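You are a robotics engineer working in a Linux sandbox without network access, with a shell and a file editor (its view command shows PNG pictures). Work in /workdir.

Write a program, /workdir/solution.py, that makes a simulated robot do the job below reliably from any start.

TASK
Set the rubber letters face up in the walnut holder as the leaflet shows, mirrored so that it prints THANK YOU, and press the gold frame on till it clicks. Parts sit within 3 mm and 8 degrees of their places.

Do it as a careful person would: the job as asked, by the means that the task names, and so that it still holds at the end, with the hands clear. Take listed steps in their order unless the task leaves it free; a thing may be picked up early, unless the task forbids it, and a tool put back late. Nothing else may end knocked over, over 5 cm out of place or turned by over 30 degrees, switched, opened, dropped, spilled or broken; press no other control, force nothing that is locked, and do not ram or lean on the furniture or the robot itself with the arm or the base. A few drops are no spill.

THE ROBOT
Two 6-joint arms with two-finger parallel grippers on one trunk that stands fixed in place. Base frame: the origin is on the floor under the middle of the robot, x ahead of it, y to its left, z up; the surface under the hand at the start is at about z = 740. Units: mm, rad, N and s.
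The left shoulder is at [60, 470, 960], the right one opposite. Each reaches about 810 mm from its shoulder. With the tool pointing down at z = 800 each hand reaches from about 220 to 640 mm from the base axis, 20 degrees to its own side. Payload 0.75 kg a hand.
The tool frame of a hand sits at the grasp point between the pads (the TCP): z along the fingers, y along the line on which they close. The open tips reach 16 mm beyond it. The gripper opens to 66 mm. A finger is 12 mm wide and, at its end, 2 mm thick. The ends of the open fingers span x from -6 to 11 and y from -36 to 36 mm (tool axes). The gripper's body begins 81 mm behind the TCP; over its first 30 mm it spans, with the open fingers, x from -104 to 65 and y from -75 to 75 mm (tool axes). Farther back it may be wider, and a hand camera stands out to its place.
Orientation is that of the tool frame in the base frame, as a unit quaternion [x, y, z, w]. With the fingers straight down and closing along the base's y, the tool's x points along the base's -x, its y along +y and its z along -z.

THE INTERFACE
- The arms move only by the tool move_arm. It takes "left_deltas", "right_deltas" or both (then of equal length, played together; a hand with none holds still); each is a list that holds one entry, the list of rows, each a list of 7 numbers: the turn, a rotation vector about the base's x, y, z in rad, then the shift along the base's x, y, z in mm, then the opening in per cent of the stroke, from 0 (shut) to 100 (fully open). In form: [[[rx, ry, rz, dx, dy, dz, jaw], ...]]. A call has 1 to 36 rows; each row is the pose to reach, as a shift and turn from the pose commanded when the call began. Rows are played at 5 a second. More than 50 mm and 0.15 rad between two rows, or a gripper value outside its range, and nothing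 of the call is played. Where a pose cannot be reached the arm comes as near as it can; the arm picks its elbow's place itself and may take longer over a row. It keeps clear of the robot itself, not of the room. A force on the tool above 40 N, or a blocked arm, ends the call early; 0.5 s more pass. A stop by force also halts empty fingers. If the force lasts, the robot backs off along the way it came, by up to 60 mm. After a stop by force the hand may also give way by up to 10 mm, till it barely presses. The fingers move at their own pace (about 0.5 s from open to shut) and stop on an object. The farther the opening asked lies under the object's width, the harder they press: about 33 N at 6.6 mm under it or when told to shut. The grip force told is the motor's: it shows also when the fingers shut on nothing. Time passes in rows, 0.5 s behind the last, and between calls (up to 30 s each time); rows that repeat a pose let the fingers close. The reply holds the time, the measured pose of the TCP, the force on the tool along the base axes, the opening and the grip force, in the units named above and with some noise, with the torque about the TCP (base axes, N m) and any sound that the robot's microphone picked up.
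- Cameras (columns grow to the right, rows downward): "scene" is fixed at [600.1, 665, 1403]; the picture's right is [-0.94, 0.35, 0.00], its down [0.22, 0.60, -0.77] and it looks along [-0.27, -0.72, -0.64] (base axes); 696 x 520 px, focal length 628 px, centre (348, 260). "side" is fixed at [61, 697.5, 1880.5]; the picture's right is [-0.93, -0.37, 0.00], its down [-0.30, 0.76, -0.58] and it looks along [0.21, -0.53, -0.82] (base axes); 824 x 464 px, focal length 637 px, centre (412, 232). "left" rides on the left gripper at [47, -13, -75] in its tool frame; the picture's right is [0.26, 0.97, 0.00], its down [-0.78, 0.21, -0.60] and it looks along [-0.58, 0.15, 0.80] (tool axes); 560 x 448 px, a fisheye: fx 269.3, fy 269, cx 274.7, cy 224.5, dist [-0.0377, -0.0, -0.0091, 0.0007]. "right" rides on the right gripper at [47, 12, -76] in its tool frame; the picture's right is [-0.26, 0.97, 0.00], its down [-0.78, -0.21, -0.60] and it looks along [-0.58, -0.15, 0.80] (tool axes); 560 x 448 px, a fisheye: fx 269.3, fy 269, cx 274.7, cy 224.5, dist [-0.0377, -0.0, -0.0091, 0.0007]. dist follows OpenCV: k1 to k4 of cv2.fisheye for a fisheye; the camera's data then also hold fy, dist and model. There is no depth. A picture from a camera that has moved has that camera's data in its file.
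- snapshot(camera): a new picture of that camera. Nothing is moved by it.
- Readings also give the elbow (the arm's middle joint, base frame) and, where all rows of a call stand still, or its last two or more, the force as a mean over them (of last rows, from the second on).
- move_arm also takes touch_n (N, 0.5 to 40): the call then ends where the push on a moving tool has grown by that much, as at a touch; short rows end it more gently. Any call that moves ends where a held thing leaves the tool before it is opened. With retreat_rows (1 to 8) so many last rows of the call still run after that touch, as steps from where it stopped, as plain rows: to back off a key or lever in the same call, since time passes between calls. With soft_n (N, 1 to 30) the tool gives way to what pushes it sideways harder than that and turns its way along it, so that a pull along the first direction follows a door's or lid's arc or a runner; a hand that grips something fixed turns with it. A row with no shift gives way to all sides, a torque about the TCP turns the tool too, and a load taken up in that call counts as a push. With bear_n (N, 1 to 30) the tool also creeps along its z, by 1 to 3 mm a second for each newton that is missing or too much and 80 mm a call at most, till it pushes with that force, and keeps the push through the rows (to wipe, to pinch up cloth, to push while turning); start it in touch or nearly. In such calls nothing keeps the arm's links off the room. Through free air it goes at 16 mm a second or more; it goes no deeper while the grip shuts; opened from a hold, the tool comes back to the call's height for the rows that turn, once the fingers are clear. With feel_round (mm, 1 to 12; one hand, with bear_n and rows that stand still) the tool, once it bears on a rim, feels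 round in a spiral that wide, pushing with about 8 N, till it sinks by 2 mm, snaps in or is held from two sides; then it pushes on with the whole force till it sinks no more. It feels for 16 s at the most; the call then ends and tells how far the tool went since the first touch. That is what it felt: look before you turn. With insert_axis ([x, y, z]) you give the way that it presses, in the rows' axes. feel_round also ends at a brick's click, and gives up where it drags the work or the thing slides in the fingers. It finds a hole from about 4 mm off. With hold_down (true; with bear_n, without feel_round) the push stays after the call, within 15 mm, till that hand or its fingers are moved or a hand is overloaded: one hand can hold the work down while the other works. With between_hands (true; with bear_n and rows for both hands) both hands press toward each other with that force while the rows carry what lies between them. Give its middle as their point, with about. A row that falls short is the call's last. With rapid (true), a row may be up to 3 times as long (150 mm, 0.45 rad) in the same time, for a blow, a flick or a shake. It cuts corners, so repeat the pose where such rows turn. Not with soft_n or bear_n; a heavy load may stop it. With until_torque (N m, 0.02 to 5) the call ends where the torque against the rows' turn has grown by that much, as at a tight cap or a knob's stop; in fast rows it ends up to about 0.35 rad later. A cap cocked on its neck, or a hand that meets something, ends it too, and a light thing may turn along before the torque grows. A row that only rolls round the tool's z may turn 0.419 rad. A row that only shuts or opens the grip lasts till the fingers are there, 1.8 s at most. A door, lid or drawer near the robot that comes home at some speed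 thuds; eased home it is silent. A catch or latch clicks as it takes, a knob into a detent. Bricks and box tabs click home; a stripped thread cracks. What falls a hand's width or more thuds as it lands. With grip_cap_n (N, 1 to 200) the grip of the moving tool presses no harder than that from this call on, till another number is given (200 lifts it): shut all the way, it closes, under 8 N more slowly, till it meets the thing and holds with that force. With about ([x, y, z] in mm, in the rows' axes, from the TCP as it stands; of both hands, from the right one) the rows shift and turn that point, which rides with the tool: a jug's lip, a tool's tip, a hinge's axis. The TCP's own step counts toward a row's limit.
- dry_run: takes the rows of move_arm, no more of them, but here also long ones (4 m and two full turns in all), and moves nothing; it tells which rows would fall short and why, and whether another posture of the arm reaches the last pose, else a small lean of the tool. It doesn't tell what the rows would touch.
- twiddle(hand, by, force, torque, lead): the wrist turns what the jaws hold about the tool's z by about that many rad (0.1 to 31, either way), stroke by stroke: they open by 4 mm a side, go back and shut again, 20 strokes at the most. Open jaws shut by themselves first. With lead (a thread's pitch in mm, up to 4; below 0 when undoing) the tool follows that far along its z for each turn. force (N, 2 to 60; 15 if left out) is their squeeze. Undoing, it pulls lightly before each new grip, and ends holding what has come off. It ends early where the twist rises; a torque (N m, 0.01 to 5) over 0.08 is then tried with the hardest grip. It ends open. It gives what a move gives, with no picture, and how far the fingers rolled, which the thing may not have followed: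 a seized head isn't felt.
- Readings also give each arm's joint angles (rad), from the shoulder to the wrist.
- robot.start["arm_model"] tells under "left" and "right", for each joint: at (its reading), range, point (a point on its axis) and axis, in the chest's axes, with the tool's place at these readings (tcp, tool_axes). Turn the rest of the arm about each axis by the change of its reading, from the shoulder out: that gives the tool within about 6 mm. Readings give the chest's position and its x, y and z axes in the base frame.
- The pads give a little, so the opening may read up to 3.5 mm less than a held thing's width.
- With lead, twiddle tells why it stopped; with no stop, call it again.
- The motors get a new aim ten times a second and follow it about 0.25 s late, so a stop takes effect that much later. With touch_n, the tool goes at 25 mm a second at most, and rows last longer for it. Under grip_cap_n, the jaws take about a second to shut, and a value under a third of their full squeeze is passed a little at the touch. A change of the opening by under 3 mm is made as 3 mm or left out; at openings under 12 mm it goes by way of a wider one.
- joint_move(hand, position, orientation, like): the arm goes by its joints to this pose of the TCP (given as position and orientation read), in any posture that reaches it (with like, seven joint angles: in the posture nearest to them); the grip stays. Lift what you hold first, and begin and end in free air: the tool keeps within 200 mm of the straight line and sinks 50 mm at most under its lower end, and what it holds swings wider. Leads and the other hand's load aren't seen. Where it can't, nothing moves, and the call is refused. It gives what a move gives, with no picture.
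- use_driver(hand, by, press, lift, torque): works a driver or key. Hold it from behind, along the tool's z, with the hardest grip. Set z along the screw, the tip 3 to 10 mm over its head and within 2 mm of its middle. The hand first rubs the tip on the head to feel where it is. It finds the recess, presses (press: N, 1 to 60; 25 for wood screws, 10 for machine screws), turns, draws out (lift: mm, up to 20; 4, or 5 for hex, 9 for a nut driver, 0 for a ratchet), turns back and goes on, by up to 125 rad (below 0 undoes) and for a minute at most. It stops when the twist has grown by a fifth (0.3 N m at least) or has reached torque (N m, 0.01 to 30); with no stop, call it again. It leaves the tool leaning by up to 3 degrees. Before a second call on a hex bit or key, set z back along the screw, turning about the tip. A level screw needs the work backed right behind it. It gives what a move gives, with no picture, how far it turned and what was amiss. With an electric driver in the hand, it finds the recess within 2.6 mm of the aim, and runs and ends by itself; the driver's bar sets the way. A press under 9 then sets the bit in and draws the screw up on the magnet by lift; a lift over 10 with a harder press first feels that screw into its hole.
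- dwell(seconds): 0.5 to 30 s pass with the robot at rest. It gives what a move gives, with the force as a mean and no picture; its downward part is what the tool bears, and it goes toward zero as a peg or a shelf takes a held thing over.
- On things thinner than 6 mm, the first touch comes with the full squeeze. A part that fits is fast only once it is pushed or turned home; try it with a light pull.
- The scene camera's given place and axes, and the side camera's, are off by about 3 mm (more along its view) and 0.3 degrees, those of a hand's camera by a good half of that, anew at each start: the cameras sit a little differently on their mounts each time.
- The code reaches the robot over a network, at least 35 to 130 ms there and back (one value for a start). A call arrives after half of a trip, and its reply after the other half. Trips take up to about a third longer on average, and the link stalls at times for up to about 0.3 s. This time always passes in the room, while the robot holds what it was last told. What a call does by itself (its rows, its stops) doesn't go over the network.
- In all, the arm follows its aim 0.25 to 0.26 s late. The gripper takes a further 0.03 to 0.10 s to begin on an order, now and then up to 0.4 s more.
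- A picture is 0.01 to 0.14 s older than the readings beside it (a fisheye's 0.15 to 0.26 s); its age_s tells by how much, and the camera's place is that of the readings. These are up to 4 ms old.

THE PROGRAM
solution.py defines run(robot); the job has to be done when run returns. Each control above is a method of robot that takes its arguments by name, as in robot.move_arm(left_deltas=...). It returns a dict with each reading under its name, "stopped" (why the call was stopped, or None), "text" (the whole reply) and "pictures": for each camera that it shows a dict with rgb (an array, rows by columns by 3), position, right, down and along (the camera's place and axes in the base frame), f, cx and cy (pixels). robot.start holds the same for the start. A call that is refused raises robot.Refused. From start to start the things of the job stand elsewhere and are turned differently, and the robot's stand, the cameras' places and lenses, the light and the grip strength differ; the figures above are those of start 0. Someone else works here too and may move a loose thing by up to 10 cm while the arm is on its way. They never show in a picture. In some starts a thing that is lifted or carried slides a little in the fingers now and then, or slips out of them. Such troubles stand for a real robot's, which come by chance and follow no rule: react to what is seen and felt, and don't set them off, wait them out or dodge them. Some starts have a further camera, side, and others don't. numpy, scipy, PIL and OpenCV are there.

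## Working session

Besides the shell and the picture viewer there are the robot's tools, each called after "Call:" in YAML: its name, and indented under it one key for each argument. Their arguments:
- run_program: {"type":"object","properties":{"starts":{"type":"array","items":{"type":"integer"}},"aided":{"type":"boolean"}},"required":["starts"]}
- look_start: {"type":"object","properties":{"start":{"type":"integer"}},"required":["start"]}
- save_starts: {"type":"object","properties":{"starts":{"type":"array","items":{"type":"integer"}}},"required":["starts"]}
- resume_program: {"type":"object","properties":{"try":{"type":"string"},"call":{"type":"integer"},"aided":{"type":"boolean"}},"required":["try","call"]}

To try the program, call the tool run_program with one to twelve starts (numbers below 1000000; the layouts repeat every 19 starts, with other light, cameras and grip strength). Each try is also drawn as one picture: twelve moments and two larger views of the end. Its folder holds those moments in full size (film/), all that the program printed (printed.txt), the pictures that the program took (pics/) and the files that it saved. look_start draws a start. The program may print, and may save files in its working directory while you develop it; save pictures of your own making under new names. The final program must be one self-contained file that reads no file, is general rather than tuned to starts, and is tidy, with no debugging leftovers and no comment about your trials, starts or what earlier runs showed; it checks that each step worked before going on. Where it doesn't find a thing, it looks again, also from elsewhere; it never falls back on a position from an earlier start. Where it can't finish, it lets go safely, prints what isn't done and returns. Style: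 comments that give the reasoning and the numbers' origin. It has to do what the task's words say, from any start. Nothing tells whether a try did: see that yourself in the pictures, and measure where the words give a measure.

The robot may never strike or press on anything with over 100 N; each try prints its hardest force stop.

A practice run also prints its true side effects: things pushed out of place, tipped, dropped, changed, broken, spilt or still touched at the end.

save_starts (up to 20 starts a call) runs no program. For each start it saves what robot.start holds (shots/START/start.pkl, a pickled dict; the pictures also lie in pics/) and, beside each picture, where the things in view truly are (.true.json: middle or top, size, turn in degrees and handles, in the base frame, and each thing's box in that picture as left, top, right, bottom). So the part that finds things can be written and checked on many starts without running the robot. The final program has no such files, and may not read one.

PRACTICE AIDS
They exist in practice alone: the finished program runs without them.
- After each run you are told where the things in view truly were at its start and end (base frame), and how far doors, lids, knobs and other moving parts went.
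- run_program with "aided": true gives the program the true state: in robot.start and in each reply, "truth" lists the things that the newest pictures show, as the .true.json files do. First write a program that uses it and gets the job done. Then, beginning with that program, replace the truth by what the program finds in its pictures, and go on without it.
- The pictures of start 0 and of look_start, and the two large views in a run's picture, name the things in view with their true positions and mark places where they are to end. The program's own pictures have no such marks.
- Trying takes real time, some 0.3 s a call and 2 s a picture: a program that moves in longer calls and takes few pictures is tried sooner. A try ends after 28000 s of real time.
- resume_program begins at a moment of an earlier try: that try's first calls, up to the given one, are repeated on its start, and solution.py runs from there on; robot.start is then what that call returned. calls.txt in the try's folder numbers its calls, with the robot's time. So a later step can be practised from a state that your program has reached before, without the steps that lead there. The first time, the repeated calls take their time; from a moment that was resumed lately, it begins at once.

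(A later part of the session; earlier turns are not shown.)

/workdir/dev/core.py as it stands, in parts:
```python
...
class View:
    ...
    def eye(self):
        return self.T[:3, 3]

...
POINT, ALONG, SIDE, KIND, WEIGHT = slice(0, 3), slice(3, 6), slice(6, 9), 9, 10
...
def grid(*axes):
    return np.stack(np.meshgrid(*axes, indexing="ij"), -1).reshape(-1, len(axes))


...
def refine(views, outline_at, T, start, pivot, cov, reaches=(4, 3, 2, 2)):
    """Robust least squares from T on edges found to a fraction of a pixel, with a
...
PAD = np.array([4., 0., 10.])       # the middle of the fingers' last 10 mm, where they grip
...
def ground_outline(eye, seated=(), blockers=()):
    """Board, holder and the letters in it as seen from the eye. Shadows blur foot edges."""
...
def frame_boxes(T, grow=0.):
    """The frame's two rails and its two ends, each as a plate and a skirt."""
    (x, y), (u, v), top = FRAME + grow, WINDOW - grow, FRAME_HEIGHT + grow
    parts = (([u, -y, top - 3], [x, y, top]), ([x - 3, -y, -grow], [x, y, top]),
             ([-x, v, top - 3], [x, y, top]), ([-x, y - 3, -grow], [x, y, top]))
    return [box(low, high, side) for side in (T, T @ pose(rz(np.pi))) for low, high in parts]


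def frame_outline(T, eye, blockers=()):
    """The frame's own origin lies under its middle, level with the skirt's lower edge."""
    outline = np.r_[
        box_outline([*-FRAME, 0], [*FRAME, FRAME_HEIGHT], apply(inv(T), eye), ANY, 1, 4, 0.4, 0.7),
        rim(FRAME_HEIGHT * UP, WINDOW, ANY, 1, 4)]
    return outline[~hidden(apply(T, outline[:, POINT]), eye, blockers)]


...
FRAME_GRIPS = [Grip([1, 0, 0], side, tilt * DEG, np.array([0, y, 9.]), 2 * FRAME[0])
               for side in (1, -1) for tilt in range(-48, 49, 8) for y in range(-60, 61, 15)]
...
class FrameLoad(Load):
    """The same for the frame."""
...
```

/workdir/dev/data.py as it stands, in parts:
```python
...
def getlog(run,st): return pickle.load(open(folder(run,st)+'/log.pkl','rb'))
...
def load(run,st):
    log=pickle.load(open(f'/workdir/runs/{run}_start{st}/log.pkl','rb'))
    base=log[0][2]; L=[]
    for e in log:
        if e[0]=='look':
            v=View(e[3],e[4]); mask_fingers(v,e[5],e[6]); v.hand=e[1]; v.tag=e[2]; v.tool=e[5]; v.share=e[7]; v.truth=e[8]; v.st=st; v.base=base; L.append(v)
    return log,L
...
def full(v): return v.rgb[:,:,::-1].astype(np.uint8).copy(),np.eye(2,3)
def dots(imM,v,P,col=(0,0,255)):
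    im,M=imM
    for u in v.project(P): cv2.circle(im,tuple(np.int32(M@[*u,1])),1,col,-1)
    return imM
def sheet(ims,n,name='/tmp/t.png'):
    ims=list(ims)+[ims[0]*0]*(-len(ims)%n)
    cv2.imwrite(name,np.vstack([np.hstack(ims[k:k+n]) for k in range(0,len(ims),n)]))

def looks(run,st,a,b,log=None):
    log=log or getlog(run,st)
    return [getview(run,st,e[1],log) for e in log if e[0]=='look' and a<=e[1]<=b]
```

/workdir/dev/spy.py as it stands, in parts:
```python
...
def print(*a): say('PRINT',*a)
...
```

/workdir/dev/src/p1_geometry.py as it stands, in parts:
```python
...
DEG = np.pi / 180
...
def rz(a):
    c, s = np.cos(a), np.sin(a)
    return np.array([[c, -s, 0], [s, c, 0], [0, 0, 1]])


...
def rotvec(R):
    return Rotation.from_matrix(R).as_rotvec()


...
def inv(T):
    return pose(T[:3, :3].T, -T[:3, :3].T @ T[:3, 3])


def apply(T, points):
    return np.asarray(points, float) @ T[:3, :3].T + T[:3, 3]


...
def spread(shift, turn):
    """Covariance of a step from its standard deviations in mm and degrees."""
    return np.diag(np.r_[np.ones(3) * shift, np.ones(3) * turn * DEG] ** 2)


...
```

```bash
cd /workdir/dev; cat src/p7_find.py spy.py data.py ed.py sh.sh build.py; ls ../runs | tail -20
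```

```text
# ---------------------------------------------------------------- finding blocks

REGION = np.array([[-208, -376], [205, 320]])   # the free table round the board


def ground_at(points, grounds):
    """The height of the table, or of the highest of the boxes, under each point."""
    height = np.zeros(points.shape[:-1])
    for T, half in grounds:
        over = (np.abs((points[..., :2] - T[:2, 3]) @ T[:2, :2]) < half[:2]).all(-1)
        height = np.where(over, np.maximum(height, T[2, 3] + half[2]), height)
    return height


def sharpness(view, points):
    """Pixels per mm at the points."""
    return view.lens.f[0] / norm(points - view.eye)


def pale_spots(views, grounds, blockers):
    """Places 11 mm above the ground that have a block's colour from all sides, while
    their surroundings have not, with that contrast; the clearest first."""
    xs, ys = np.arange(-232, 230, 3.), np.arange(-400, 345, 3.)
    points = grid(xs, ys, [0.])
    points[:, 2] = ground_at(points, grounds) + 11
    total, weight = np.zeros((2, len(points)))
    for view in views:
        seen = view.sees(points) & ~hidden(points, view.eye, blockers)
        trust = seen * np.minimum(sharpness(view, points), 1.5) ** 2
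        total += trust * np.log(0.15 + 0.85 * sample(blur(view.pale, 1.5), view.project(points)))
        weight += trust
    pale = np.float32(np.exp((total - 0.5) / (weight + 0.25))).reshape(len(xs), len(ys))
    pale = blur(pale, 1.5)
    # Against the palest pair of opposite neighbours 22 mm off, a long edge shows none.
    pairs = [(np.roll(pale, way, (0, 1)) + np.roll(pale, np.negative(way), (0, 1))) / 2
             for way in ((7, 0), (7, 3), (5, 5), (3, 7), (0, 7), (-3, 7), (-5, 5), (-7, 3))]
    contrast = (pale - np.max(pairs, 0)).ravel()
    contrast[(points[:, :2] < REGION[0]).any(1) | (points[:, :2] > REGION[1]).any(1)] = 0
    spots = []
    while contrast.max() > 0.12 and len(spots) < 16:
        spots.append((points[contrast.argmax()], contrast.max()))
        contrast[norm(points[:, :2] - spots[-1][0][:2]) < 19] = 0
    return spots


def best_views(views, point, blockers, count):
    """The sharpest of the views that show the whole of a block at this point."""
    round_it = point + grid([-9, 9], [-9, 9], [-4, 12])
    views = [view for view in views if view.sees(round_it).all()
             and not hidden(round_it[1::2], view.eye, blockers).any()]
    return sorted(views, key=lambda view: -sharpness(view, point))[:count]


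@functools.lru_cache(None)
def glyph_picture(letter):
    """The middle 17 mm of a face at 2 pixels per mm, x down and y across."""
    fine = np.full((136, 136), 255, np.uint8)
    cv2.fillPoly(fine, [np.int32(np.round((np.array(polygon)[:, ::-1] + 8.5) * 128 - 8))
                        for polygon in GLYPHS[letter]], 0, shift=4)
    return blur(np.float32(cv2.resize(fine, (34, 34), interpolation=cv2.INTER_AREA)), 1.3)


def read_face(views, T, yaws, slack):
    """Which letter lies on top of a block near pose T, within `slack` mm and turned by
    one of the yaws: the correlation with the pictures, the letter and its pose."""
    steps = np.arange(-8.25 - slack, 8.3 + slack, 0.5)
    face = grid(steps, steps, [BLOCK_TOP - 0.5]).reshape(len(steps), len(steps), 3)
    top = apply(T, BLOCK_TOP * UP)
    trust = np.array([(sharpness(view, top) * unit(view.eye - top) @ T[:3, 2]) ** 2
                      for view in views])
    best = (0., None, T)
    for yaw in yaws:
        turned = T @ pose(rz(yaw))
        patches = [sample(view.rgb, view.project(apply(turned, face))).mean(-1) for view in views]
        for letter in LETTERS:
            match = sum(w * cv2.matchTemplate(patch, glyph_picture(letter), cv2.TM_CCOEFF_NORMED)
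                        for w, patch in zip(trust / trust.sum(), patches))
            if match.max() > best[0]:
                shift = np.array(np.unravel_index(match.argmax(), match.shape)) / 2 - slack
                best = (match.max(), letter, turned @ pose(p=[*shift, 0]))
    return best


def fit_block(views, T, letter, blockers, cov, reaches=(4, 3, 2, 2)):
    return refine(views, lambda T, eye: block_outline(T, eye, letter, blockers),
                  T, T, apply(T, MIDDLE), cov, reaches)


def right_way_up(views, T, letter):
    """An H differs from its half turn only by its bar, 0.4 mm above its stems' middle."""
    if letter != "H":
        return T
    ys, height = np.arange(-8, 8.1, 0.25), 0
    for view in views:
        for sign, xs in ((1, [-1, 0, 1]), (-1, [-4.5, -4, -3.5, 3.5, 4, 4.5])):
            strip = apply(T, grid(xs, ys, [BLOCK_TOP - 0.7])).reshape(len(xs), -1, 3)
            grey = sample(view.rgb, view.project(strip)).mean((0, 2))
            dark = ramp(grey - grey.min(), 0.7 * np.ptp(grey) + 1e-6, 0.3 * np.ptp(grey))
            height += sign * (dark @ ys) / dark.sum()
    return T if height > 0 else T @ HALF_TURN


def levels(point, grounds):
    """The heights on which a block near this point may rest, a pocket's floor included."""
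    heights = set(ground_at(point + grid([-8, 8], [-8, 8], [0]), grounds))
    return heights | {HOLDER_TOP - POCKET_DEPTH} if HOLDER_TOP in heights else heights


class Block:
    """A loose block: its pose, and its letter or None while that has not been read."""

    def __init__(self, T, letter):
        self.T, self.letter = T, letter
        self.inspected = False      # from close by, from three sides

    @property
    def middle(self):
        return apply(self.T, MIDDLE)


def find_upright(views, point, grounds, blockers):
    """The block that stands face up near the point, if one does. The right letter
    correlates by about 0.9, anything else by 0.7 at the most."""
    match, letter, T = max((read_face(views, pose(p=[*point[:2], z]), np.arange(36) * 10 * DEG, 7)
                            for z in levels(point, grounds)), key=lambda found: found[0])
    if match < 0.8:
        return None
    turns = range(0, 180, 15) if letter == "O" else (0,)    # only its foot tells an O's turn
    fit = max((fit_block(views, T @ pose(rz(turn * DEG)), letter, blockers,
                         spread([2, 2, 1], [1, 1, 6])) for turn in turns), key=lambda f: f.share)
    return Block(right_way_up(views, fit.T, letter), letter) if fit.share > 0.5 else None


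# How a block can rest on the level: on its foot, its letter, a flat side, a stepped
# side, and that side's two edges (16 degrees on). Against something else, it leans anyhow.
RESTING = (np.eye(3), rx(np.pi), ry(np.pi / 2), rx(np.pi / 2), rx(106.2 * DEG))
LEANING = [turn(a * DEG) for turn in (rx, ry) for a in (25, 60, 125, 155)] + [
    rx(a * DEG) @ rz(b * DEG) for a in (30, 70, 110, 150) for b in (45, 135)]


def set_down(R, places, grounds):
    """The origins of a block, turned by R, that rests with its middle over each place."""
    points = (BODY_EDGES[::2, POINT] - MIDDLE) @ R.T
    height = (ground_at(places[:, None] + points, grounds) - points[:, 2]).max(1)
    return np.c_[places[:, :2], height] - R @ MIDDLE


def silhouette_score(views, T, places, blockers, blur_mm):
    """How well a block's silhouette meets the border of the pale, for each origin."""
    total = weight = 0
    for view in views:
        outline = block_outline(T, view.eye, None, blockers)
        outline = outline[outline[:, WEIGHT] == 1]
        outline[:, KIND] = PALE
        sigma = float(np.ceil(blur_mm * sharpness(view, T[:3, 3])))
        if len(outline):
            total += agreement(view, outline, T[:3, :3], places, sigma)
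            weight += len(outline) * min(sharpness(view, T[:3, 3]), 1)
    return total / (weight + 10) + np.zeros(len(places))


def face_darkness(views, T):
    """How much darker the darkest third of the letter's face is than its brightest,
    in the view that faces it best; None if none does."""
    top = apply(T, BLOCK_TOP * UP)
    view = max(views, key=lambda view: unit(view.eye - top) @ T[:3, 2])
    if unit(view.eye - top) @ T[:3, 2] < 0.3:
        return None
    face = apply(T, grid(np.arange(-6.5, 7), np.arange(-6.5, 7), [BLOCK_TOP - 0.5]))
    return np.ptp(np.percentile(sample(view.log, view.project(face)).mean(-1), (15, 85)))


def judge(views, T, blockers):
    """How well a block with this pose explains the views: 1 or more if it is right.
    Each view may be a millimetre off, so the outline settles in each by itself."""
    score = 0
    for view in views:
        fit = fit_block([view], T, None, blockers, spread(0.8, 0.7), (4, 2, 2))
        score += fit.share + silhouette_score([view], fit.T, fit.T[None, :3, 3], blockers, 0.5)[0]
    darkness = face_darkness(views, T)      # a letter makes about 1.2, a bare face 0.1
    return score / len(views) + (0 if darkness is None else 0.3 * ramp(darkness, 0.3, 0.8) - 0.15)


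def find_lying(views, point, grounds, blockers):
    """The block that lies anyhow near the point, and how well it fits."""
    places = point + grid(np.arange(-14, 15, 3.5), np.arange(-14, 15, 3.5), [0])
    found = []
    for tilts, count, cov, bonus in ((RESTING, 12, spread([2, 2, 0.7], [1.5, 1.5, 8]), 0.08),
                                     (LEANING, 8, spread(2, 12), 0.)):
        guesses = []
        for R in (rz(yaw * DEG) @ tilt for tilt in tilts for yaw in range(0, 360, 15)):
            origins = set_down(R, places, grounds)
            score = silhouette_score(views, pose(R, np.median(origins, 0)), origins, blockers, 1.4)
            guesses.append((score.max(), pose(R, origins[score.argmax()])))
        for _, T in sorted(guesses, key=lambda guess: -guess[0])[:count]:
            T = fit_block(views, T, None, blockers, cov, (6, 4, 3, 2, 2)).T
            found.append((judge(views, T, blockers) + bonus, T))
    score, T = max(found, key=lambda pair: pair[0])
    facing = [view for view in views if unit(view.eye - T[:3, 3]) @ T[:3, 2] > 0.55]
    if facing:
        match, letter, read = read_face(facing, T, (0, np.pi), 2)
        if match > 0.8:
            T = fit_block(views, T @ pose(inv(T)[:3, :3] @ read[:3, :3]), letter, blockers,
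                          spread(1.5, 3)).T
            return Block(right_way_up(facing, T, letter), letter if T[2, 2] > 0.5 else None), score
    return Block(T, None), score
import pickle, traceback, time, builtins
np.set_printoptions(precision=1, suppress=True, linewidth=200)
LOG=[]; SPY=None
OUT=open('out.txt','w')
def say(*a): builtins.print(SPY.n if SPY else 0,*a,file=OUT,flush=True)
def print(*a): say('PRINT',*a)
NAMES=dict(zip(LETTERS,['letter t block','letter h block','letter a block','letter n block','letter k block','maple leaf block','letter y block','letter o block','letter u block']))
class Spy:
    def __init__(s,r): s.r=r; s.start=r.start; s.Refused=r.Refused; s.truth={}; s.take(r.start); s.n=0
    def take(s,o):
        for t in o.get('truth') or []: s.truth[t['name']]=t
    def __getattr__(s,n):
        def f(**k):
            o=getattr(s.r,n)(**k); s.take(o); s.last=o; s.n+=1
            for l in o.get('text','').split('\n'):
                if any(w in l.lower() for w in ('sound','click','thud','heard','short')): say('   SOUND',l[:200])
            if o.get('stopped'): say('   STOPPED',str(o['stopped'])[:200])
            return o
        return f
def wrap(cls,name,after=None,before=None):
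    old=getattr(cls,name) if isinstance(cls,type) else cls[name]
    def new(*a,**k):
        b=before(*a,**k) if before else None
        r=old(*a,**k)
        if after: after(r,b,*a,**k)
        return r
    if isinstance(cls,type): setattr(cls,name,new)
    else: cls[name]=new
def ps(T): return f"{apply(T,MIDDLE).round()} z{T[:3,2].round(2).tolist()} yaw{np.arctan2(T[1,0],T[0,0])/DEG:.0f}"
def ds(a,b,p):
    d=step_between(a,b,p); return f"{d[:3]} {d[3:]/DEG}"
def after_look(v,b,job,arm):
    v.n=SPY.n
    LOG.append(('look',SPY.n,arm.hand,v.T,arm.tool,arm.width,v.placed,arm.q,job.load and job.load.G,dict(SPY.truth),set(job.scene.seated),job.scene.frame,job.scene.leaflet,[(k.letter,k.T) for k in job.scene.blocks]))
    d=norm(step_between(b,arm.tool,apply(b,PAD))[:3])
    if not v.placed or d>2.5: say('     look',arm.hand,'placed' if v.placed else 'NOT PLACED','%.1f'%d)
wrap(Job,'look',after_look,lambda job,arm:arm.tool)
def after_rebuild(r,t,sc,views):
    say('scene %.0fs'%(time.process_time()-t),'views',len(views),'seated',sorted(sc.seated),'frame',sc.frame is not None and sc.frame[:3,3],'leaflet',sc.leaflet is not None and sc.leaflet[:2,3],'doubt',[p[:2].tolist() for p in sc.doubtful],'|',' '.join(str(b.letter) if b.T[2,2]>.98 else f'{b.letter}:{ps(b.T)}' for b in sc.blocks))
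wrap(Scene,'rebuild',after_rebuild,lambda *a:time.process_time())
wrap(globals(),'find_lying',lambda r,b,views,p,*a:say('     lying',[getattr(v,'n',0) for v in views],p,'%.2f'%r[1],r[0].letter,ps(r[0].T)))
wrap(Planner,'next_hop',lambda h,t,pl:say('plan',pl.block.letter,ps(pl.block.T),'%.0fs'%(time.process_time()-t),'holds',len(pl.holds),*([] if h is None else ['->',h.arm.hand,'w%d'%h.grip.width,'tilts %.0f %.0f'%tuple(np.arccos(-(T@h.grip.tool)[2,2])/DEG for T in (pl.block.T,h.target)),'cost %.1f'%h.cost,'SEAT' if h.final else ps(h.target)])),lambda *a:time.process_time())
wrap(Job,'pick',lambda r,b,job,arm,load,T,bl:say('  picked: calls',SPY.n-b,'grip',ds(inv(load.grip.tool),job.load.G,PAD),'w',arm.width),lambda *a:SPY.n)
wrap(Arm,'set_jaw',lambda r,b,arm,w: w==0 and not 15.5<arm.width<18 and say('     shut on',arm.width))
wrap(Job,'look_at_load',lambda r,b,job,arm:say('  load',ds(b,job.load.G,PAD)),lambda job,arm:job.load.G)
wrap(Job,'feed',lambda r,b,job,arm,target,point,mouths:say('  feed',r,'calls',SPY.n-b,'at',(arm.tool@job.load.G-target)[:3,3],'F',np.array(arm.reply[arm.hand+'_force'])),lambda *a:SPY.n)
def after_play(way,b,arm,goals,hold=1):
    LOG.append(('play',SPY.n,arm.hand,b,np.array(goals),arm.aim,arm.q,arm.tool,arm.reply[arm.hand+'_force']))
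wrap(Arm,'play',after_play,lambda arm,*a,**k:arm.q.copy())
def after_jaw(r,b,arm,w):
    if w==0: LOG.append(('jaw',SPY.n,arm.hand,arm.tool,arm.width))
wrap(Arm,'set_jaw',after_jaw)
wrap(Job,'press_frame',lambda r,b,job:say('pressed',SPY.n-b),lambda job:SPY.n)
wrap(Job,'lay_frame',lambda r,b,job:say('laid',job.scene.frame[:3,3],'%.1f'%frame_height(job.scene.frame)))
wrap(Job,'check_holder',lambda r,b,job:say('holder',job.missing(),job.scene.frame is not None and (job.scene.frame[:3,3],round(frame_height(job.scene.frame),1))))
go=run
def run(robot):
    global SPY
    SPY=Spy(robot)
    if robot.start['time']>5 and SPY.truth:
        def init(s,old=Scene.__init__):
            old(s); s.seated={k for k,l in enumerate(LETTERS) if abs(SPY.truth.get(NAMES[l],{'centre':[0,0,0]})['centre'][2]-782)<2}
        Scene.__init__=init
    try: go(SPY)
    except Exception: say(traceback.format_exc()); builtins.print('EXC')
    finally: say('END cpu %.0f'%time.process_time()); pickle.dump(LOG,open('log.pkl','wb'))
from core import *
import pickle,glob,json
np.set_printoptions(precision=2, suppress=True, linewidth=170)
def picture(d,n,cam):
    f=f'{d}/pics/{n:03d}_{cam}'; p=json.load(open(f+'.json')); p['rgb']=cv2.imread(f+'.png')[:,:,::-1]; return p
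def folder(run,st): return glob.glob(f'/workdir/runs/{run}_start{st}*')[0] if not glob.glob(f'/workdir/runs/{run}_start{st}') else f'/workdir/runs/{run}_start{st}'
def getlog(run,st): return pickle.load(open(folder(run,st)+'/log.pkl','rb'))
def getview(run,st,n,log=None):
    looks=[e for e in log or getlog(run,st) if e[0]=='look']
    k=[e[1] for e in looks].index(n); e=looks[k]
    files=sorted(glob.glob(folder(run,st)+'/pics/*.png'),key=lambda f:int(f.split('/')[-1].split('_')[0]))
    f=[f for f in files if f.endswith(('left.png','right.png'))][k-len(looks)]
    assert e[2] in f
    v=View(picture(folder(run,st),int(f.split('/')[-1].split('_')[0]),e[2]),e[3]); mask_fingers(v,e[4],e[5])
    v.n,v.hand,v.tool,v.width,v.placed,v.q,v.G,v.truth=n,e[2],e[4],e[5],e[6],e[7],e[8],e[9]
    sc=Scene(); sc.seated,sc.frame,sc.leaflet=e[10:13]; sc.blocks=[Block(T,l) for l,T in e[13]]; v.scene=sc
    return v
def load(run,st):
    log=pickle.load(open(f'/workdir/runs/{run}_start{st}/log.pkl','rb'))
    base=log[0][2]; L=[]
    for e in log:
        if e[0]=='look':
            v=View(e[3],e[4]); mask_fingers(v,e[5],e[6]); v.hand=e[1]; v.tag=e[2]; v.tool=e[5]; v.share=e[7]; v.truth=e[8]; v.st=st; v.base=base; L.append(v)
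    return log,L
def crop(v,c,mm=26,size=200):
    u=v.project(np.array([c],float))[0]; k=size/2/(mm*v.lens.f[0]/norm(c-v.eye))
    M=np.array([[k,0,size/2-k*u[0]],[0,k,size/2-k*u[1]]])
    return cv2.warpAffine(v.rgb[:,:,::-1].astype(np.uint8),M,(size,size),flags=cv2.INTER_CUBIC),M
def full(v): return v.rgb[:,:,::-1].astype(np.uint8).copy(),np.eye(2,3)
def dots(imM,v,P,col=(0,0,255)):
    im,M=imM
    for u in v.project(P): cv2.circle(im,tuple(np.int32(M@[*u,1])),1,col,-1)
    return imM
def sheet(ims,n,name='/tmp/t.png'):
    ims=list(ims)+[ims[0]*0]*(-len(ims)%n)
    cv2.imwrite(name,np.vstack([np.hstack(ims[k:k+n]) for k in range(0,len(ims),n)]))

def looks(run,st,a,b,log=None):
    log=log or getlog(run,st)
    return [getview(run,st,e[1],log) for e in log if e[0]=='look' and a<=e[1]<=b]
def sub(f,a,b,n=1):
    import glob
    f=glob.glob('/workdir/dev/src/'+f+'*.py')[0] if len(f)==2 else '/workdir/dev/'+f
    s=open(f).read(); assert s.count(a)>=1,(f,a); open(f,'w').write(s.replace(a,b) if n==0 else s.replace(a,b,n))
def cut(f,a,b,new):
    import glob
    f=glob.glob('/workdir/dev/src/'+f+'*.py')[0] if len(f)==2 else '/workdir/dev/'+f
    s=open(f).read(); i=s.index(a); j=s.index(b,i+1) if b else len(s); open(f,'w').write(s[:i]+new+s[j:])
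#!/bin/bash
# summary of a run: sh.sh 015
for d in /workdir/runs/$1_start*; do echo "== $d"; grep -E "PRINT|SOUND|STOPPED|shut on 2|feed False|Traceback|Error|NOT PLACED|holder|laid|pressed|END" $d/out.txt | grep -v "shut on 49" | cut -c1-${2:-130} | head -${3:-30}; done
import glob,sys
parts=sorted(glob.glob('/workdir/dev/src/p*.py'))
src='\n\n\n'.join(open(p).read().strip('\n') for p in parts)+'\n'
open('/workdir/dev/core.py','w').write(src)
if len(sys.argv)>1:
    extra='' if sys.argv[1]=='final' else ''.join('\n\n'+open('/workdir/dev/'+a).read() for a in sys.argv[1:])
    open('/workdir/solution.py','w').write(src+extra)
007_start12
007_start4
007_start6
008_start12
008_start2
008_start4
008_start6
009_start12
010_start12
011_start12
012_start12
012_start3
013_start4
014_start4
015_start0
015_start12
015_start16
015_start2
015_start6
015_start9
```

```bash
cd /workdir/runs; grep -n "" 015_start12/out.txt | tail -50 | cut -c1-190; echo; grep -n "" 015_start16/out.txt | sed -n '/frame\|laid/,$p' | grep -A40 -m1 "holder \[\]" | cut -c1-190
```

```text
60:232   feed True calls 6 at [1.5 0.8 4.2] F [ 1.2 -0.9  9.8]
61:233   load [ 0.2 -0.  -0.1] [-0.1 -2.1 -0.1]
62:236   load [-0.9  0.   0.2] [0.3 0.2 0.1]
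63:242   feed False calls 6 at [ 0.9  2.2 10.6] F [-4.2 -6.5  7.6]
64:245   load [-0.1  0.  -0.2] [ 0.6 -1.4  0.3]
65:251   feed False calls 6 at [ 0.1 -0.2 10.2] F [-3.2 -5.8  8.1]
66:254   load [ 0. -0. -0.] [ 0.3 -0.7  0.1]
67:259   feed False calls 5 at [2.2 2.7 4.9] F [-4.1 -2.9  6.9]
68:262   load [-0.3  0.  -0.2] [ 0.4 -3.1  0.1]
69:270   feed False calls 8 at [3.  2.  4.9] F [-4.5 -4.1  6.2]
70:273   load [ 0.2 -0.   0.1] [ 0.2 -3.3  0. ]
71:280   feed True calls 7 at [1.4 1.  4.1] F [-5.6 -6.2  6.8]
72:281   load [ 1.1 -0.   0.3] [-0.2 -2.2 -0. ]
73:282 PRINT Looking again: the frame does not go over the letters.
74:312 scene 9s views 10 seated [0, 1, 2, 3, 4, 5, 6, 7, 8] frame False leaflet [143.8 -75.4] doubt [] | 
75:312 PRINT Looking again: the frame is nowhere to be seen.
76:322      look left placed 2.5
77:335 scene 10s views 10 seated [0, 1, 2, 3, 4, 5, 6, 7, 8] frame False leaflet [143.8 -75.4] doubt [] | 
78:335 PRINT Looking again: the frame is nowhere to be seen.
79:357      look left placed 3.1
80:360 scene 9s views 10 seated [0, 1, 2, 3, 4, 5, 6, 7, 8] frame False leaflet [143.8 -75.4] doubt [] | 
81:360 PRINT Looking again: the frame is nowhere to be seen.
82:384      lying [376, 384, 364] [ -1. -94.  51.] 0.88 None [ -2. -86.  49.] z[0.01, 1.0, 0.01] yaw49
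83:384      lying [376, 364, 384] [  2. -67.  51.] 0.85 None [ -4. -64.  52.] z[0.01, 1.0, 0.01] yaw180
84:384      lying [382, 378, 366] [ 116. -346.   11.] 0.18 None [ 122. -345.    9.] z[0.56, -0.83, -0.0] yaw49
85:384 scene 22s views 10 seated [2, 3, 4, 5, 6, 7, 8] frame False leaflet [143.8 -75.4] doubt [[-1.0, -94.0], [2.0, -67.0], [185.0, 134.0], [116.0, -346.0]] | 
86:388      look right placed 2.6
87:401 holder [] False
88:401 PRINT Looking again: the frame is nowhere to be seen.
89:425 scene 9s views 10 seated [0, 1, 2, 3, 4, 5, 6, 7, 8] frame False leaflet [143.8 -75.4] doubt [] | 
90:425 PRINT Looking again: the frame is nowhere to be seen.
91:449 scene 9s views 10 seated [0, 1, 2, 3, 4, 5, 6, 7, 8] frame False leaflet [143.8 -75.4] doubt [] | 
92:449 PRINT Looking again: the frame is nowhere to be seen.
93:474 scene 11s views 10 seated [0, 1, 2, 3, 4, 5, 6, 7, 8] frame False leaflet [143.8 -75.4] doubt [] | 
94:474 PRINT Looking again: the frame is nowhere to be seen.
95:499 scene 10s views 10 seated [0, 1, 2, 3, 4, 5, 6, 7, 8] frame False leaflet [143.8 -75.4] doubt [] | 
96:499 PRINT Looking again: the frame is nowhere to be seen.
97:509      look left placed 2.8
98:522 scene 8s views 10 seated [0, 1, 2, 3, 4, 5, 6, 7, 8] frame False leaflet [143.8 -75.4] doubt [] | 
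99:522 PRINT Looking again: the frame is nowhere to be seen.
100:528      look right placed 2.8
101:543      look left NOT PLACED 0.0
102:546 scene 10s views 9 seated [0, 1, 2, 3, 4, 5, 6, 7, 8] frame False leaflet [143.8 -75.4] doubt [] | 
103:546 PRINT Looking again: the frame is nowhere to be seen.
104:570 scene 10s views 10 seated [0, 1, 2, 3, 4, 5, 6, 7, 8] frame False leaflet [143.8 -75.4] doubt [] | 
105:570 PRINT Looking again: the frame is nowhere to be seen.
106:595 scene 8s views 10 seated [0, 1, 2, 3, 4, 5, 6, 7, 8] frame False leaflet [143.8 -75.4] doubt [] | 
107:595 PRINT Looking again: the frame is nowhere to be seen.
108:598 PRINT Not done: put the frame on; press the frame till it clicks.
109:598 END cpu 232

82:321 holder [] (array([90.7, 29.2, 10.8]), inf)
83:327      shut on 49.3
84:327   picked: calls 6 grip [ 0.3  0.  -0.8] [ 0.  -0.2  0. ] w 49.3
85:329   load [ 0.1 -0.3  1. ] [ 1.5 -0.   1.1]
86:331   load [-0.4 -0.1  0.7] [ 0.9 -0.   0.6]
87:336   feed True calls 5 at [ 0.  -0.2  2.8] F [-5.4 -5.   6.6]
88:337   load [-0.3 -0.1 -0.4] [-0.  -0.3  0. ]
89:339 laid [ 0.6 -0.5 35.5] 2.9
90:346 PRINT Looking again: the frame does not click.
91:371      lying [359, 350, 356] [ -4.  -85.   60.9] 0.64 None [  4. -88.  62.] z[-0.98, 0.2, -0.01] yaw-102
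92:371      lying [354, 362] [  17. -364.   11.] 0.61 None [  12. -352.   19.] z[-0.39, -0.09, 0.92] yaw-51
93:371 scene 16s views 10 seated [3, 4, 5, 6, 7, 8] frame [ 0.4  0.3 35.9] leaflet [150.8  78.3] doubt [[-4.0, -85.0], [17.0, -364.0]] | 
94:378      lying [374, 378, 376] [ -4.  -85.   60.9] 0.72 None [ -1. -75.  62.] z[0.0, -0.96, -0.28] yaw0
95:382      look right NOT PLACED 0.0
96:384      lying [384, 382, 380] [  17. -364.   11.] 0.35 None [   2. -364.   13.] z[0.58, -0.77, -0.28] yaw37
97:384 PRINT Looking again: T is nowhere to be seen.
98:407      lying [388, 396, 399] [ -1. -70.  51.] 0.90 None [ -0. -76.  58.] z[-0.01, 0.91, 0.41] yaw-180
99:407      lying [388, 399, 396] [-1.  2. 51.] 0.88 None [ -0. -13.  52.] z[-0.0, -1.0, -0.0] yaw-0
100:407 scene 16s views 10 seated [0, 5, 6, 7, 8] frame False leaflet [150.8  78.3] doubt [[-1.0, 2.0]] | None:[ -0. -76.  58.] z[-0.01, 0.91, 0.41] yaw-180
101:410      look right NOT PLACED 0.0
102:412      look right NOT PLACED 0.0
103:414      look right NOT PLACED 0.0
104:414      lying [414, 410, 412] [ -0.3 -76.4  58.1] 0.79 None [ -1. -85.  53.] z[-0.02, 1.0, -0.01] yaw-179
105:416      look right NOT PLACED 0.0
106:418      look right NOT PLACED 0.0
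107:420      lying [418, 420, 416] [-1.  2. 51.] 0.75 None [-1.  9. 51.] z[-0.0, -0.0, -1.0] yaw180
108:420 PRINT Looking again: H is nowhere to be seen.
109:424      look right NOT PLACED 0.0
110:426      look right NOT PLACED 0.0
111:428      look right NOT PLACED 0.0
112:440      look left NOT PLACED 0.0
113:444      lying [433, 438, 430] [ -1.  -82.   59.2] 0.75 None [ -1. -85.  61.] z[0.0, -0.01, 1.0] yaw-180
114:444      lying [430, 442] [  68. -262.   21.] 0.46 None [  61. -260.   19.] z[-1.0, 0.04, 0.0] yaw-162
115:444      lying [430, 442] [  71. -238.   21.] 0.43 None [  61. -251.   19.] z[-1.0, 0.02, 0.0] yaw116
116:444      lying [438, 430] [ 38. 317.  11.] 0.41 None [ 26. 315.  12.] z[-0.94, 0.2, -0.28] yaw-102
117:444 scene 23s views 6 seated [2, 3, 4, 5, 6, 7, 8] frame [ 0.6 -0.2 34.2] leaflet [150.8  78.3] doubt [[-1.0, -82.0], [68.0, -262.0], [71.0, -238.0], [200.0, -139.0], [-208.0, 176.0], [3
118:452      lying [447, 452, 449] [ -1.  -82.   59.2] 0.75 None [  2. -73.  63.] z[0.81, -0.06, 0.58] yaw3
119:459      lying [459, 455, 457] [  68. -262.   21.] 0.24 None [  67. -263.   22.] z[0.01, -0.0, -1.0] yaw86
120:465      lying [463, 465, 461] [  71. -238.   21.] 0.24 None [  67. -252.   22.] z[0.05, 0.96, -0.28] yaw177
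121:468      look left NOT PLACED 0.0
122:471      look left NOT PLACED 0.0
```

```bash
cd /workdir/runs; for s in 0 2 6 9; do echo == $s; grep -A30 -m1 "holder \[\]" 015_start$s/out.txt | cut -c1-160; done; ls 015_start16 | head -20
```

```text
== 0
329 holder [] (array([85.5, -0.4, 10.5]), inf)
333      look left placed 2.9
336      shut on 49.5
336   picked: calls 7 grip [ 0.3  0.  -0.1] [0. 0. 0.] w 49.5
338   load [-1.3  0.4  0.4] [-1.2  0.1 -0.1]
340   load [-0.4 -0.1 -0.5] [0.5 0.4 0. ]
346   feed True calls 6 at [ 0.7 -0.5  4.4] F [ 1.4 -0.2  9.5]
347   load [-0.4 -0.  -0.4] [-0.2 -1.  -0.1]
350   load [0.  0.  0.2] [0.2 0.  0. ]
356   feed True calls 6 at [0.6 0.7 2.3] F [0.2 1.5 5.5]
357   load [ 0.5 -0.  -0.1] [ 0.  -0.6  0.1]
359 laid [ 0.5  0.3 35.8] 2.9
364    SOUND heard: snap
365 pressed 6
370 holder [] (array([ 0.1,  0. , 34.1]), np.float64(1.8))
373 PRINT The stamp is set and closed.
373 END cpu 116
== 2
330 holder [] (array([84.9,  0.2, 10.8]), inf)
335      shut on 49.6
335   picked: calls 5 grip [-1.   0.  -1.3] [ 0.  -0.1  0. ] w 49.6
337   load [-0.7 -0.4  0.4] [ 0.9 -0.   0.1]
339   load [ 0.5 -0.1 -0.1] [-0.6 -0.1 -0.1]
342   feed True calls 3 at [-0.5  0.   2.3] F [2.9 1.9 5.7]
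343   load [ 1.  -0.2 -1. ] [-2.9 -0.   0.4]
345 laid [-0.3 -1.3 36. ] 4.3
351    SOUND heard: snap
352 pressed 7
359 holder [] (array([ 0.4,  1.3, 33.6]), np.float64(1.1))
362 PRINT The stamp is set and closed.
362 END cpu 111
== 6
259 holder [] (array([85.6,  0.3, 10.5]), inf)
266      shut on 49.6
266   picked: calls 7 grip [ 0.1  0.  -1.4] [ 0.   0.1 -0. ] w 49.6
268   load [-1.1  0.5  0.7] [-1.  -0.2 -0.3]
270   load [-0.4 -0.2 -0.6] [ 0.2  0.5 -0.1]
278   feed False calls 8 at [ 2.1 -1.8  5. ] F [-0.4  0.4  8.7]
281   load [-0.3  0.  -0.3] [-0.2 -1.3 -0. ]
286   feed True calls 5 at [1.1 0.8 2.8] F [ 2.9 -1.8  4.9]
287   load [ 0.4  0.  -0.3] [0.4 0.1 0.2]
289 laid [ 0.5  0.9 36.1] 3.4
295    SOUND heard: snap
296 pressed 7
301 holder [] (array([ 0.3,  0.5, 33.7]), np.float64(1.7))
304 PRINT The stamp is set and closed.
304 END cpu 74
== 9
285 holder [] (array([85.7,  1. , 10.5]), inf)
288      look right placed 2.7
291      shut on 49.5
291   picked: calls 6 grip [ 0.4 -0.  -1.2] [-0.   0.1  0. ] w 49.5
293   load [-0.6 -0.3  0.1] [0.7 0.1 0.3]
295   load [-0.5  0.1  0.3] [ 0.1 -0.   0.1]
301   feed False calls 6 at [1.  1.3 9. ] F [-0.9 -2.7  7. ]
304   load [-0.1 -0.1  0.2] [ 0.1  0.3 -0.1]
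311   feed True calls 7 at [ 0.  -0.9  3.3] F [1.5 1.7 5.1]
312   load [ 0.4  0.  -0.5] [-0.7 -0.7 -0.1]
314 laid [ 0.5 -1.  36.6] 6.0
319    SOUND heard: snap
320 pressed 6
325 holder [] (array([ 0.4,  0.6, 34.1]), np.float64(1.9))
328 PRINT The stamp is set and closed.
328 END cpu 74
calls.txt
film
film.png
log.pkl
out.txt
pics
printed.txt
solution.py
```

```bash
cd /workdir/runs; sed -n 50,60p 015_start12/out.txt | cut -c1-170; cd ../dev; cat > t1.py <<'E'
from data import *
log=getlog('015',12)
L=looks('015',12,226,281,log)
print([v.n for v in L])
for v in L:
    t=v.truth.get('gold frame') or [x for k,x in v.truth.items() if 'frame' in k][0]
    print(v.n, {k:t[k] for k in t if k in('centre','turn','tilt','size')})
print(t)
sheet([full(v)[0] for v in L if v.n in (233,236,245,262,273,281)],3)
E
python3 t1.py
```

```text
198   picked: calls 6 grip [-0.3  0.  -0.1] [-0.  -0.1 -0. ] w 16.9
201   load [0.1 0.  1.4] [-0.7  0.1 -0.1]
203   load [-0.  0.  0.] [-0.1  0.2 -0.1]
208   feed True calls 5 at [-0.2  0.4  8.2] F [-1.4  3.5  2.6]
217 holder [] (array([85.9, -0.1, 10.7]), inf)
219      look right placed 2.9
222      shut on 49.5
222   picked: calls 5 grip [ 1.1 -0.  -0.7] [-0.  0. -0.] w 49.5
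224   load [-1.7 -0.4  2.9] [ 0.5 -0.1  0.2]
226   load [-0.5  0.1  0.5] [ 0.6 -0.2  0.2]
232   feed True calls 6 at [1.5 0.8 4.2] F [ 1.2 -0.9  9.8]
[226, 233, 236, 245, 254, 262, 273, 281]
226 {'centre': [418.0, -65.0, 801.0], 'size': [230.0, 50.0, 14.0], 'tilt': 1}
233 {'centre': [419.0, -63.0, 784.0], 'size': [230.0, 50.0, 14.0], 'tilt': 2}
236 {'centre': [418.0, -64.0, 802.0], 'size': [230.0, 50.0, 14.0], 'tilt': 2}
245 {'centre': [417.0, -63.0, 801.0], 'size': [230.0, 50.0, 14.0], 'tilt': 3}
254 {'centre': [418.0, -62.0, 800.0], 'size': [230.0, 50.0, 14.0], 'tilt': 3}
262 {'centre': [417.0, -62.0, 802.0], 'size': [230.0, 50.0, 14.0], 'tilt': 4}
273 {'centre': [417.0, -62.0, 801.0], 'size': [230.0, 50.0, 14.0], 'tilt': 5}
281 {'centre': [419.0, -62.0, 785.0], 'size': [230.0, 50.0, 14.0], 'tilt': 4}
{'name': 'gold retaining frame', 'centre': [419.0, -62.0, 785.0], 'size': [230.0, 50.0, 14.0], 'yaw': -90.0, 'tilt': 4, 'foot_top_z': [772.0, 798.0]}
```

View /tmp/t.png

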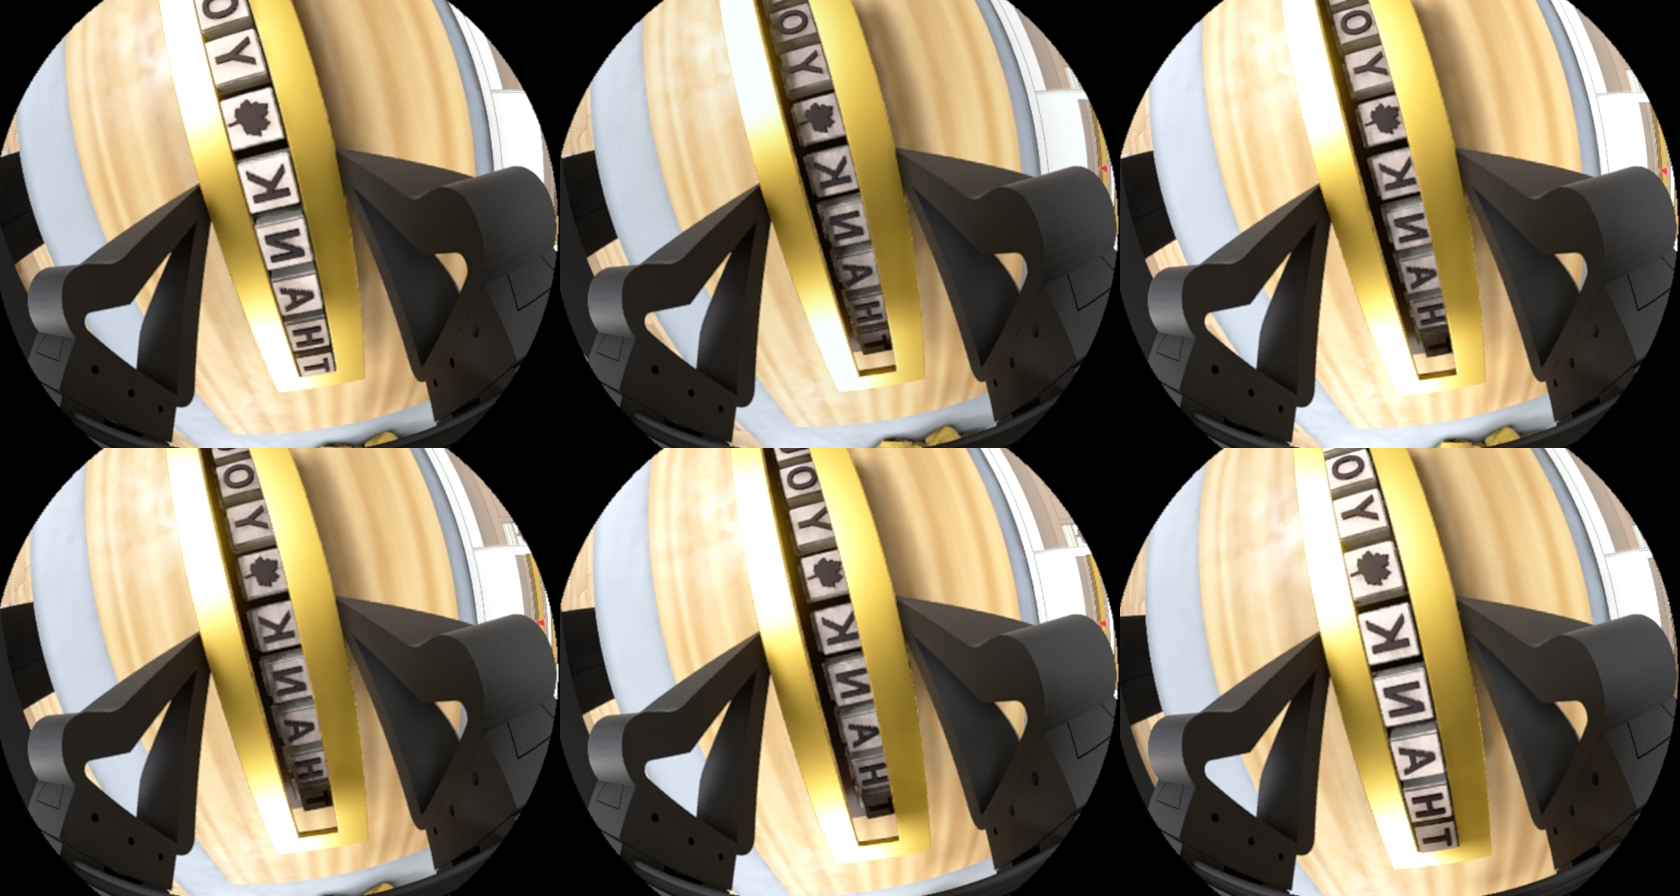

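```bash
cd /workdir/dev; cat > t1.py <<'E'
from data import *
import sys
for st,a,b in ((12,219,281),(0,333,358),(2,332,344),(6,262,288),(9,288,313),(16,323,338)):
  log=getlog('015',st)
  print('start',st)
  for e in log:
    if e[0]=='look' and a<=e[1]<=b and e[8] is not None:
        t=[x for k,x in e[9].items() if 'frame' in k][0]
        h=[x for k,x in e[9].items() if 'holder' in k][0]
        T=e[4]@e[8]
        c=apply(T,grid([-25,25],[-115,115],[0,14]))[:,2]+740
        r=rotvec(T[:3,:3]@(np.eye(3) if T[0,0]>0 else rz(np.pi)))/DEG
        print(e[1],e[2][0],'true',np.array(t['centre'])-[*h['centre'][:2],740],t['yaw'],t['tilt'],t['foot_top_z'],'| est',apply(T,[0,0,7]).round(1),r.round(1),c.min().round(),c.max().round(),'pad',apply(inv(e[8]),PAD).round(),'tilt %.0f'%(np.arccos(-e[4][2,2])/DEG))
E
python3 t1.py
```

```text
start 12
224 r true [44.  0. 69.] -90.0 0 [802.0, 817.0] | est [45.3  0.1 73.1] [ 0.  -0.2  0. ] 806.0 820.0 pad [ 0. -1. 10.] tilt 16
226 r true [-1.  0. 61.] -90.0 1 [794.0, 809.0] | est [ 0.7 -1.  62.4] [-0.1  0.4  0.1] 795.0 810.0 pad [ 0. -1. 13.] tilt 16
233 r true [ 0.  1. 44.] -90.0 2 [773.0, 795.0] | est [ 1.1  0.3 43.9] [0.3 0.  0.2] 776.0 791.0 pad [ 0. -0. 14.] tilt 17
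236 r true [-1.  0. 62.] -90.0 2 [795.0, 810.0] | est [ 0.9 -0.8 62.7] [-0.2  0.2 -0.1] 795.0 810.0 pad [ 0. -0. 14.] tilt 18
245 r true [-3.  1. 61.] -90.0 3 [790.0, 813.0] | est [-0.5 -0.5 61.4] [-0.1 -0.1  0.1] 794.0 809.0 pad [ 0.  0. 14.] tilt 18
254 r true [-2.  2. 60.] -90.0 3 [790.0, 810.0] | est [ 0.1  0.  59.6] [-0.1  0.  -0.1] 792.0 807.0 pad [ 0.  0. 14.] tilt 20
262 r true [-3.  2. 62.] -90.0 4 [788.0, 817.0] | est [ 0.3  0.1 62.4] [ 0.1 -0.   0.3] 795.0 810.0 pad [ 0.  0. 14.] tilt 20
273 r true [-4.  2. 61.] -90.0 5 [785.0, 818.0] | est [-0.9  0.1 61. ] [-0.1 -0.2  0.2] 794.0 808.0 pad [ 0.  1. 14.] tilt 23
281 r true [-1.  2. 45.] -90.0 4 [772.0, 798.0] | est [ 1.5  0.7 44.2] [ 0.5 -0.4  0.3] 776.0 792.0 pad [ 0.  1. 14.] tilt 27
start 0
338 l true [46.  0. 72.] -90.0 0 [804.0, 819.0] | est [46.9 -0.4 72.8] [ 0.2 -0.1  0. ] 805.0 820.0 pad [ 0.  1. 11.] tilt 16
340 l true [ 1.  0. 61.] -90.0 1 [793.0, 809.0] | est [ 0.8  0.9 61.7] [0.  0.4 0.1] 794.0 809.0 pad [ 0. -0. 12.] tilt 16
347 l true [-1. -1. 44.] -90.0 2 [773.0, 794.0] | est [ 0.1 -0.2 44.4] [ 0.1 -0.4  0.2] 777.0 792.0 pad [ 0. -1. 11.] tilt 15
350 l true [ 0. -2. 60.] -90.0 1 [792.0, 808.0] | est [ 0.4 -0.1 60.8] [0.1 0.2 0.2] 793.0 808.0 pad [ 0. -1. 11.] tilt 16
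357 l true [ 0. -1. 42.] -90.0 0 [774.0, 790.0] | est [ 0.5  0.6 42.5] [-0.5  0.1  0.1] 774.0 791.0 pad [ 0. -1. 11.] tilt 17
start 2
337 r true [45. -1. 72.] -90.0 0 [805.0, 820.0] | est [46.1 -0.6 73.1] [-0.1  0.1  0.1] 806.0 820.0 pad [ 0. -1. 10.] tilt 8
339 r true [-1. -2. 62.] -90.0 0 [795.0, 810.0] | est [-0.2 -1.  63.2] [-0.  -0.2  0.3] 796.0 810.0 pad [-0. -2. 10.] tilt 8
343 r true [ 0. -1. 41.] -90.0 0 [774.0, 789.0] | est [ 0.  -0.2 42.2] [-0.  -0.1 -0.1] 775.0 789.0 pad [-1. -1. 10.] tilt 8
start 6
268 l true [45.  0. 72.] -90.0 1 [804.0, 819.0] | est [45.6 -1.  72.2] [ 0.1 -0.1 -0. ] 805.0 819.0 pad [-0. 15. 10.] tilt 16
270 l true [-1. -1. 61.] -90.0 1 [793.0, 809.0] | est [ 0.1 -0.8 61.5] [ 0.1  0.4 -0.1] 794.0 809.0 pad [ 0. 14. 11.] tilt 16
281 l true [-2. -1. 61.] -90.0 2 [790.0, 812.0] | est [ 0.5 -0.3 61.6] [-0.1  0.3  0.1] 794.0 809.0 pad [ 0. 14. 10.] tilt 16
287 l true [ 0.  0. 42.] -90.0 1 [774.0, 791.0] | est [ 0.5  1.1 42.7] [0.1 0.1 0.2] 776.0 790.0 pad [ 0. 14. 10.] tilt 17
start 9
293 r true [44.  1. 72.] -90.0 0 [804.0, 819.0] | est [45.3  0.8 72.1] [-0.1  0.1  0. ] 805.0 819.0 pad [ -0. -16.  10.] tilt 8
295 r true [-1.  0. 61.] -90.0 1 [793.0, 809.0] | est [-1.2 -0.4 61.6] [-0.2  0.  -0. ] 794.0 809.0 pad [  0. -15.  10.] tilt 8
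304 r true [ 0.  1. 64.] -90.0 1 [795.0, 813.0] | est [ 0.4  2.  64.5] [ 0.3 -0.1  0.1] 797.0 812.0 pad [  0. -14.  10.] tilt 8
312 r true [ 0.  0. 43.] -90.0 2 [773.0, 793.0] | est [ 0.3 -1.1 43.3] [-0.3 -0.  -0.1] 776.0 791.0 pad [  0. -14.  11.] tilt 7
start 16
329 r true [43.  0. 69.] 90.0 0 [802.0, 816.0] | est [44.5 -1.1 70.6] [-0.  -0.5  0.2] 803.0 818.0 pad [  0. -61.  10.] tilt 32
331 r true [-1. -1. 59.] 90.0 2 [791.0, 808.0] | est [-1.1 -1.8 60.7] [-0.1 -0.2  0.3] 793.0 808.0 pad [  0. -61.  11.] tilt 32
337 r true [ 0.  1. 42.] 90.0 3 [774.0, 791.0] | est [ 0.6  0.1 42.7] [ 0.4 -0.3  0.2] 775.0 791.0 pad [  0. -62.  11.] tilt 33
```

```bash
cd /workdir/dev; cat > t1.py <<'E'
from data import *
log=getlog('015',12)
ims=[]
for v in looks('015',12,224,273,log):
    if v.n not in (224,226,262,273): continue
    tool=v.tool; load=FrameLoad(FRAME_GRIPS[0]); 
    start, pivot, axes = tool @ v.G, apply(tool, PAD), np.kron(np.eye(2), tool[:3, :3])
    cov = axes @ spread([1.5, 0.7, 1.5], [1.5, 3, 1.5]) @ axes.T
    fit = refine([v], load.outline, start, start, pivot, cov)
    t=[x for k,x in v.truth.items() if 'frame' in k][0]; h=[x for k,x in v.truth.items() if 'holder' in k][0]
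    print(v.n,fit.share,apply(fit.T,[0,0,7]),rotvec(fit.T[:3,:3])/DEG,np.sqrt(np.diag(np.linalg.inv(fit.info)))*np.r_[1,1,1,57,57,57],t['centre'],t['foot_top_z'],h['centre'])
    im=cv2.resize(full(v)[0],None,fx=1.5,fy=1.5,interpolation=cv2.INTER_CUBIC); M=np.array([[1.5,0,.25],[0,1.5,.25]])
    dots((im,M),v,apply(fit.T,frame_outline(fit.T,v.eye)[:,POINT]))
    dots((im,M),v,ground_outline(v.eye,set(range(9)),frame_boxes(fit.T,1))[:,POINT],(255,0,0))
    ims.append(im)
sheet(ims,2)
E
python3 t1.py
```

```text
224 0.6432191358790156 [44.91 -0.73 69.89] [-0.11  0.36  0.02] [0.05 0.63 0.26 0.19 0.64 0.05] [463.0, -65.0, 809.0] [802.0, 817.0] [419.0, -65.0, 765.0]
226 0.6277826563310048 [ 0.68 -1.35 61.81] [-0.26  1.    0.06] [0.05 0.68 0.24 0.2  0.64 0.05] [418.0, -65.0, 801.0] [794.0, 809.0] [419.0, -65.0, 765.0]
262 0.6321619440374925 [ 0.26 -0.64 62.47] [-3.05  0.36  0.24] [0.06 0.66 0.21 0.2  0.77 0.06] [417.0, -62.0, 802.0] [788.0, 817.0] [420.0, -64.0, 765.0]
273 0.6437920053520568 [-1.   -0.08 61.07] [-3.45 -0.    0.06] [0.06 6.19 0.42 0.21 0.77 0.06] [417.0, -62.0, 801.0] [785.0, 818.0] [421.0, -64.0, 765.0]
```

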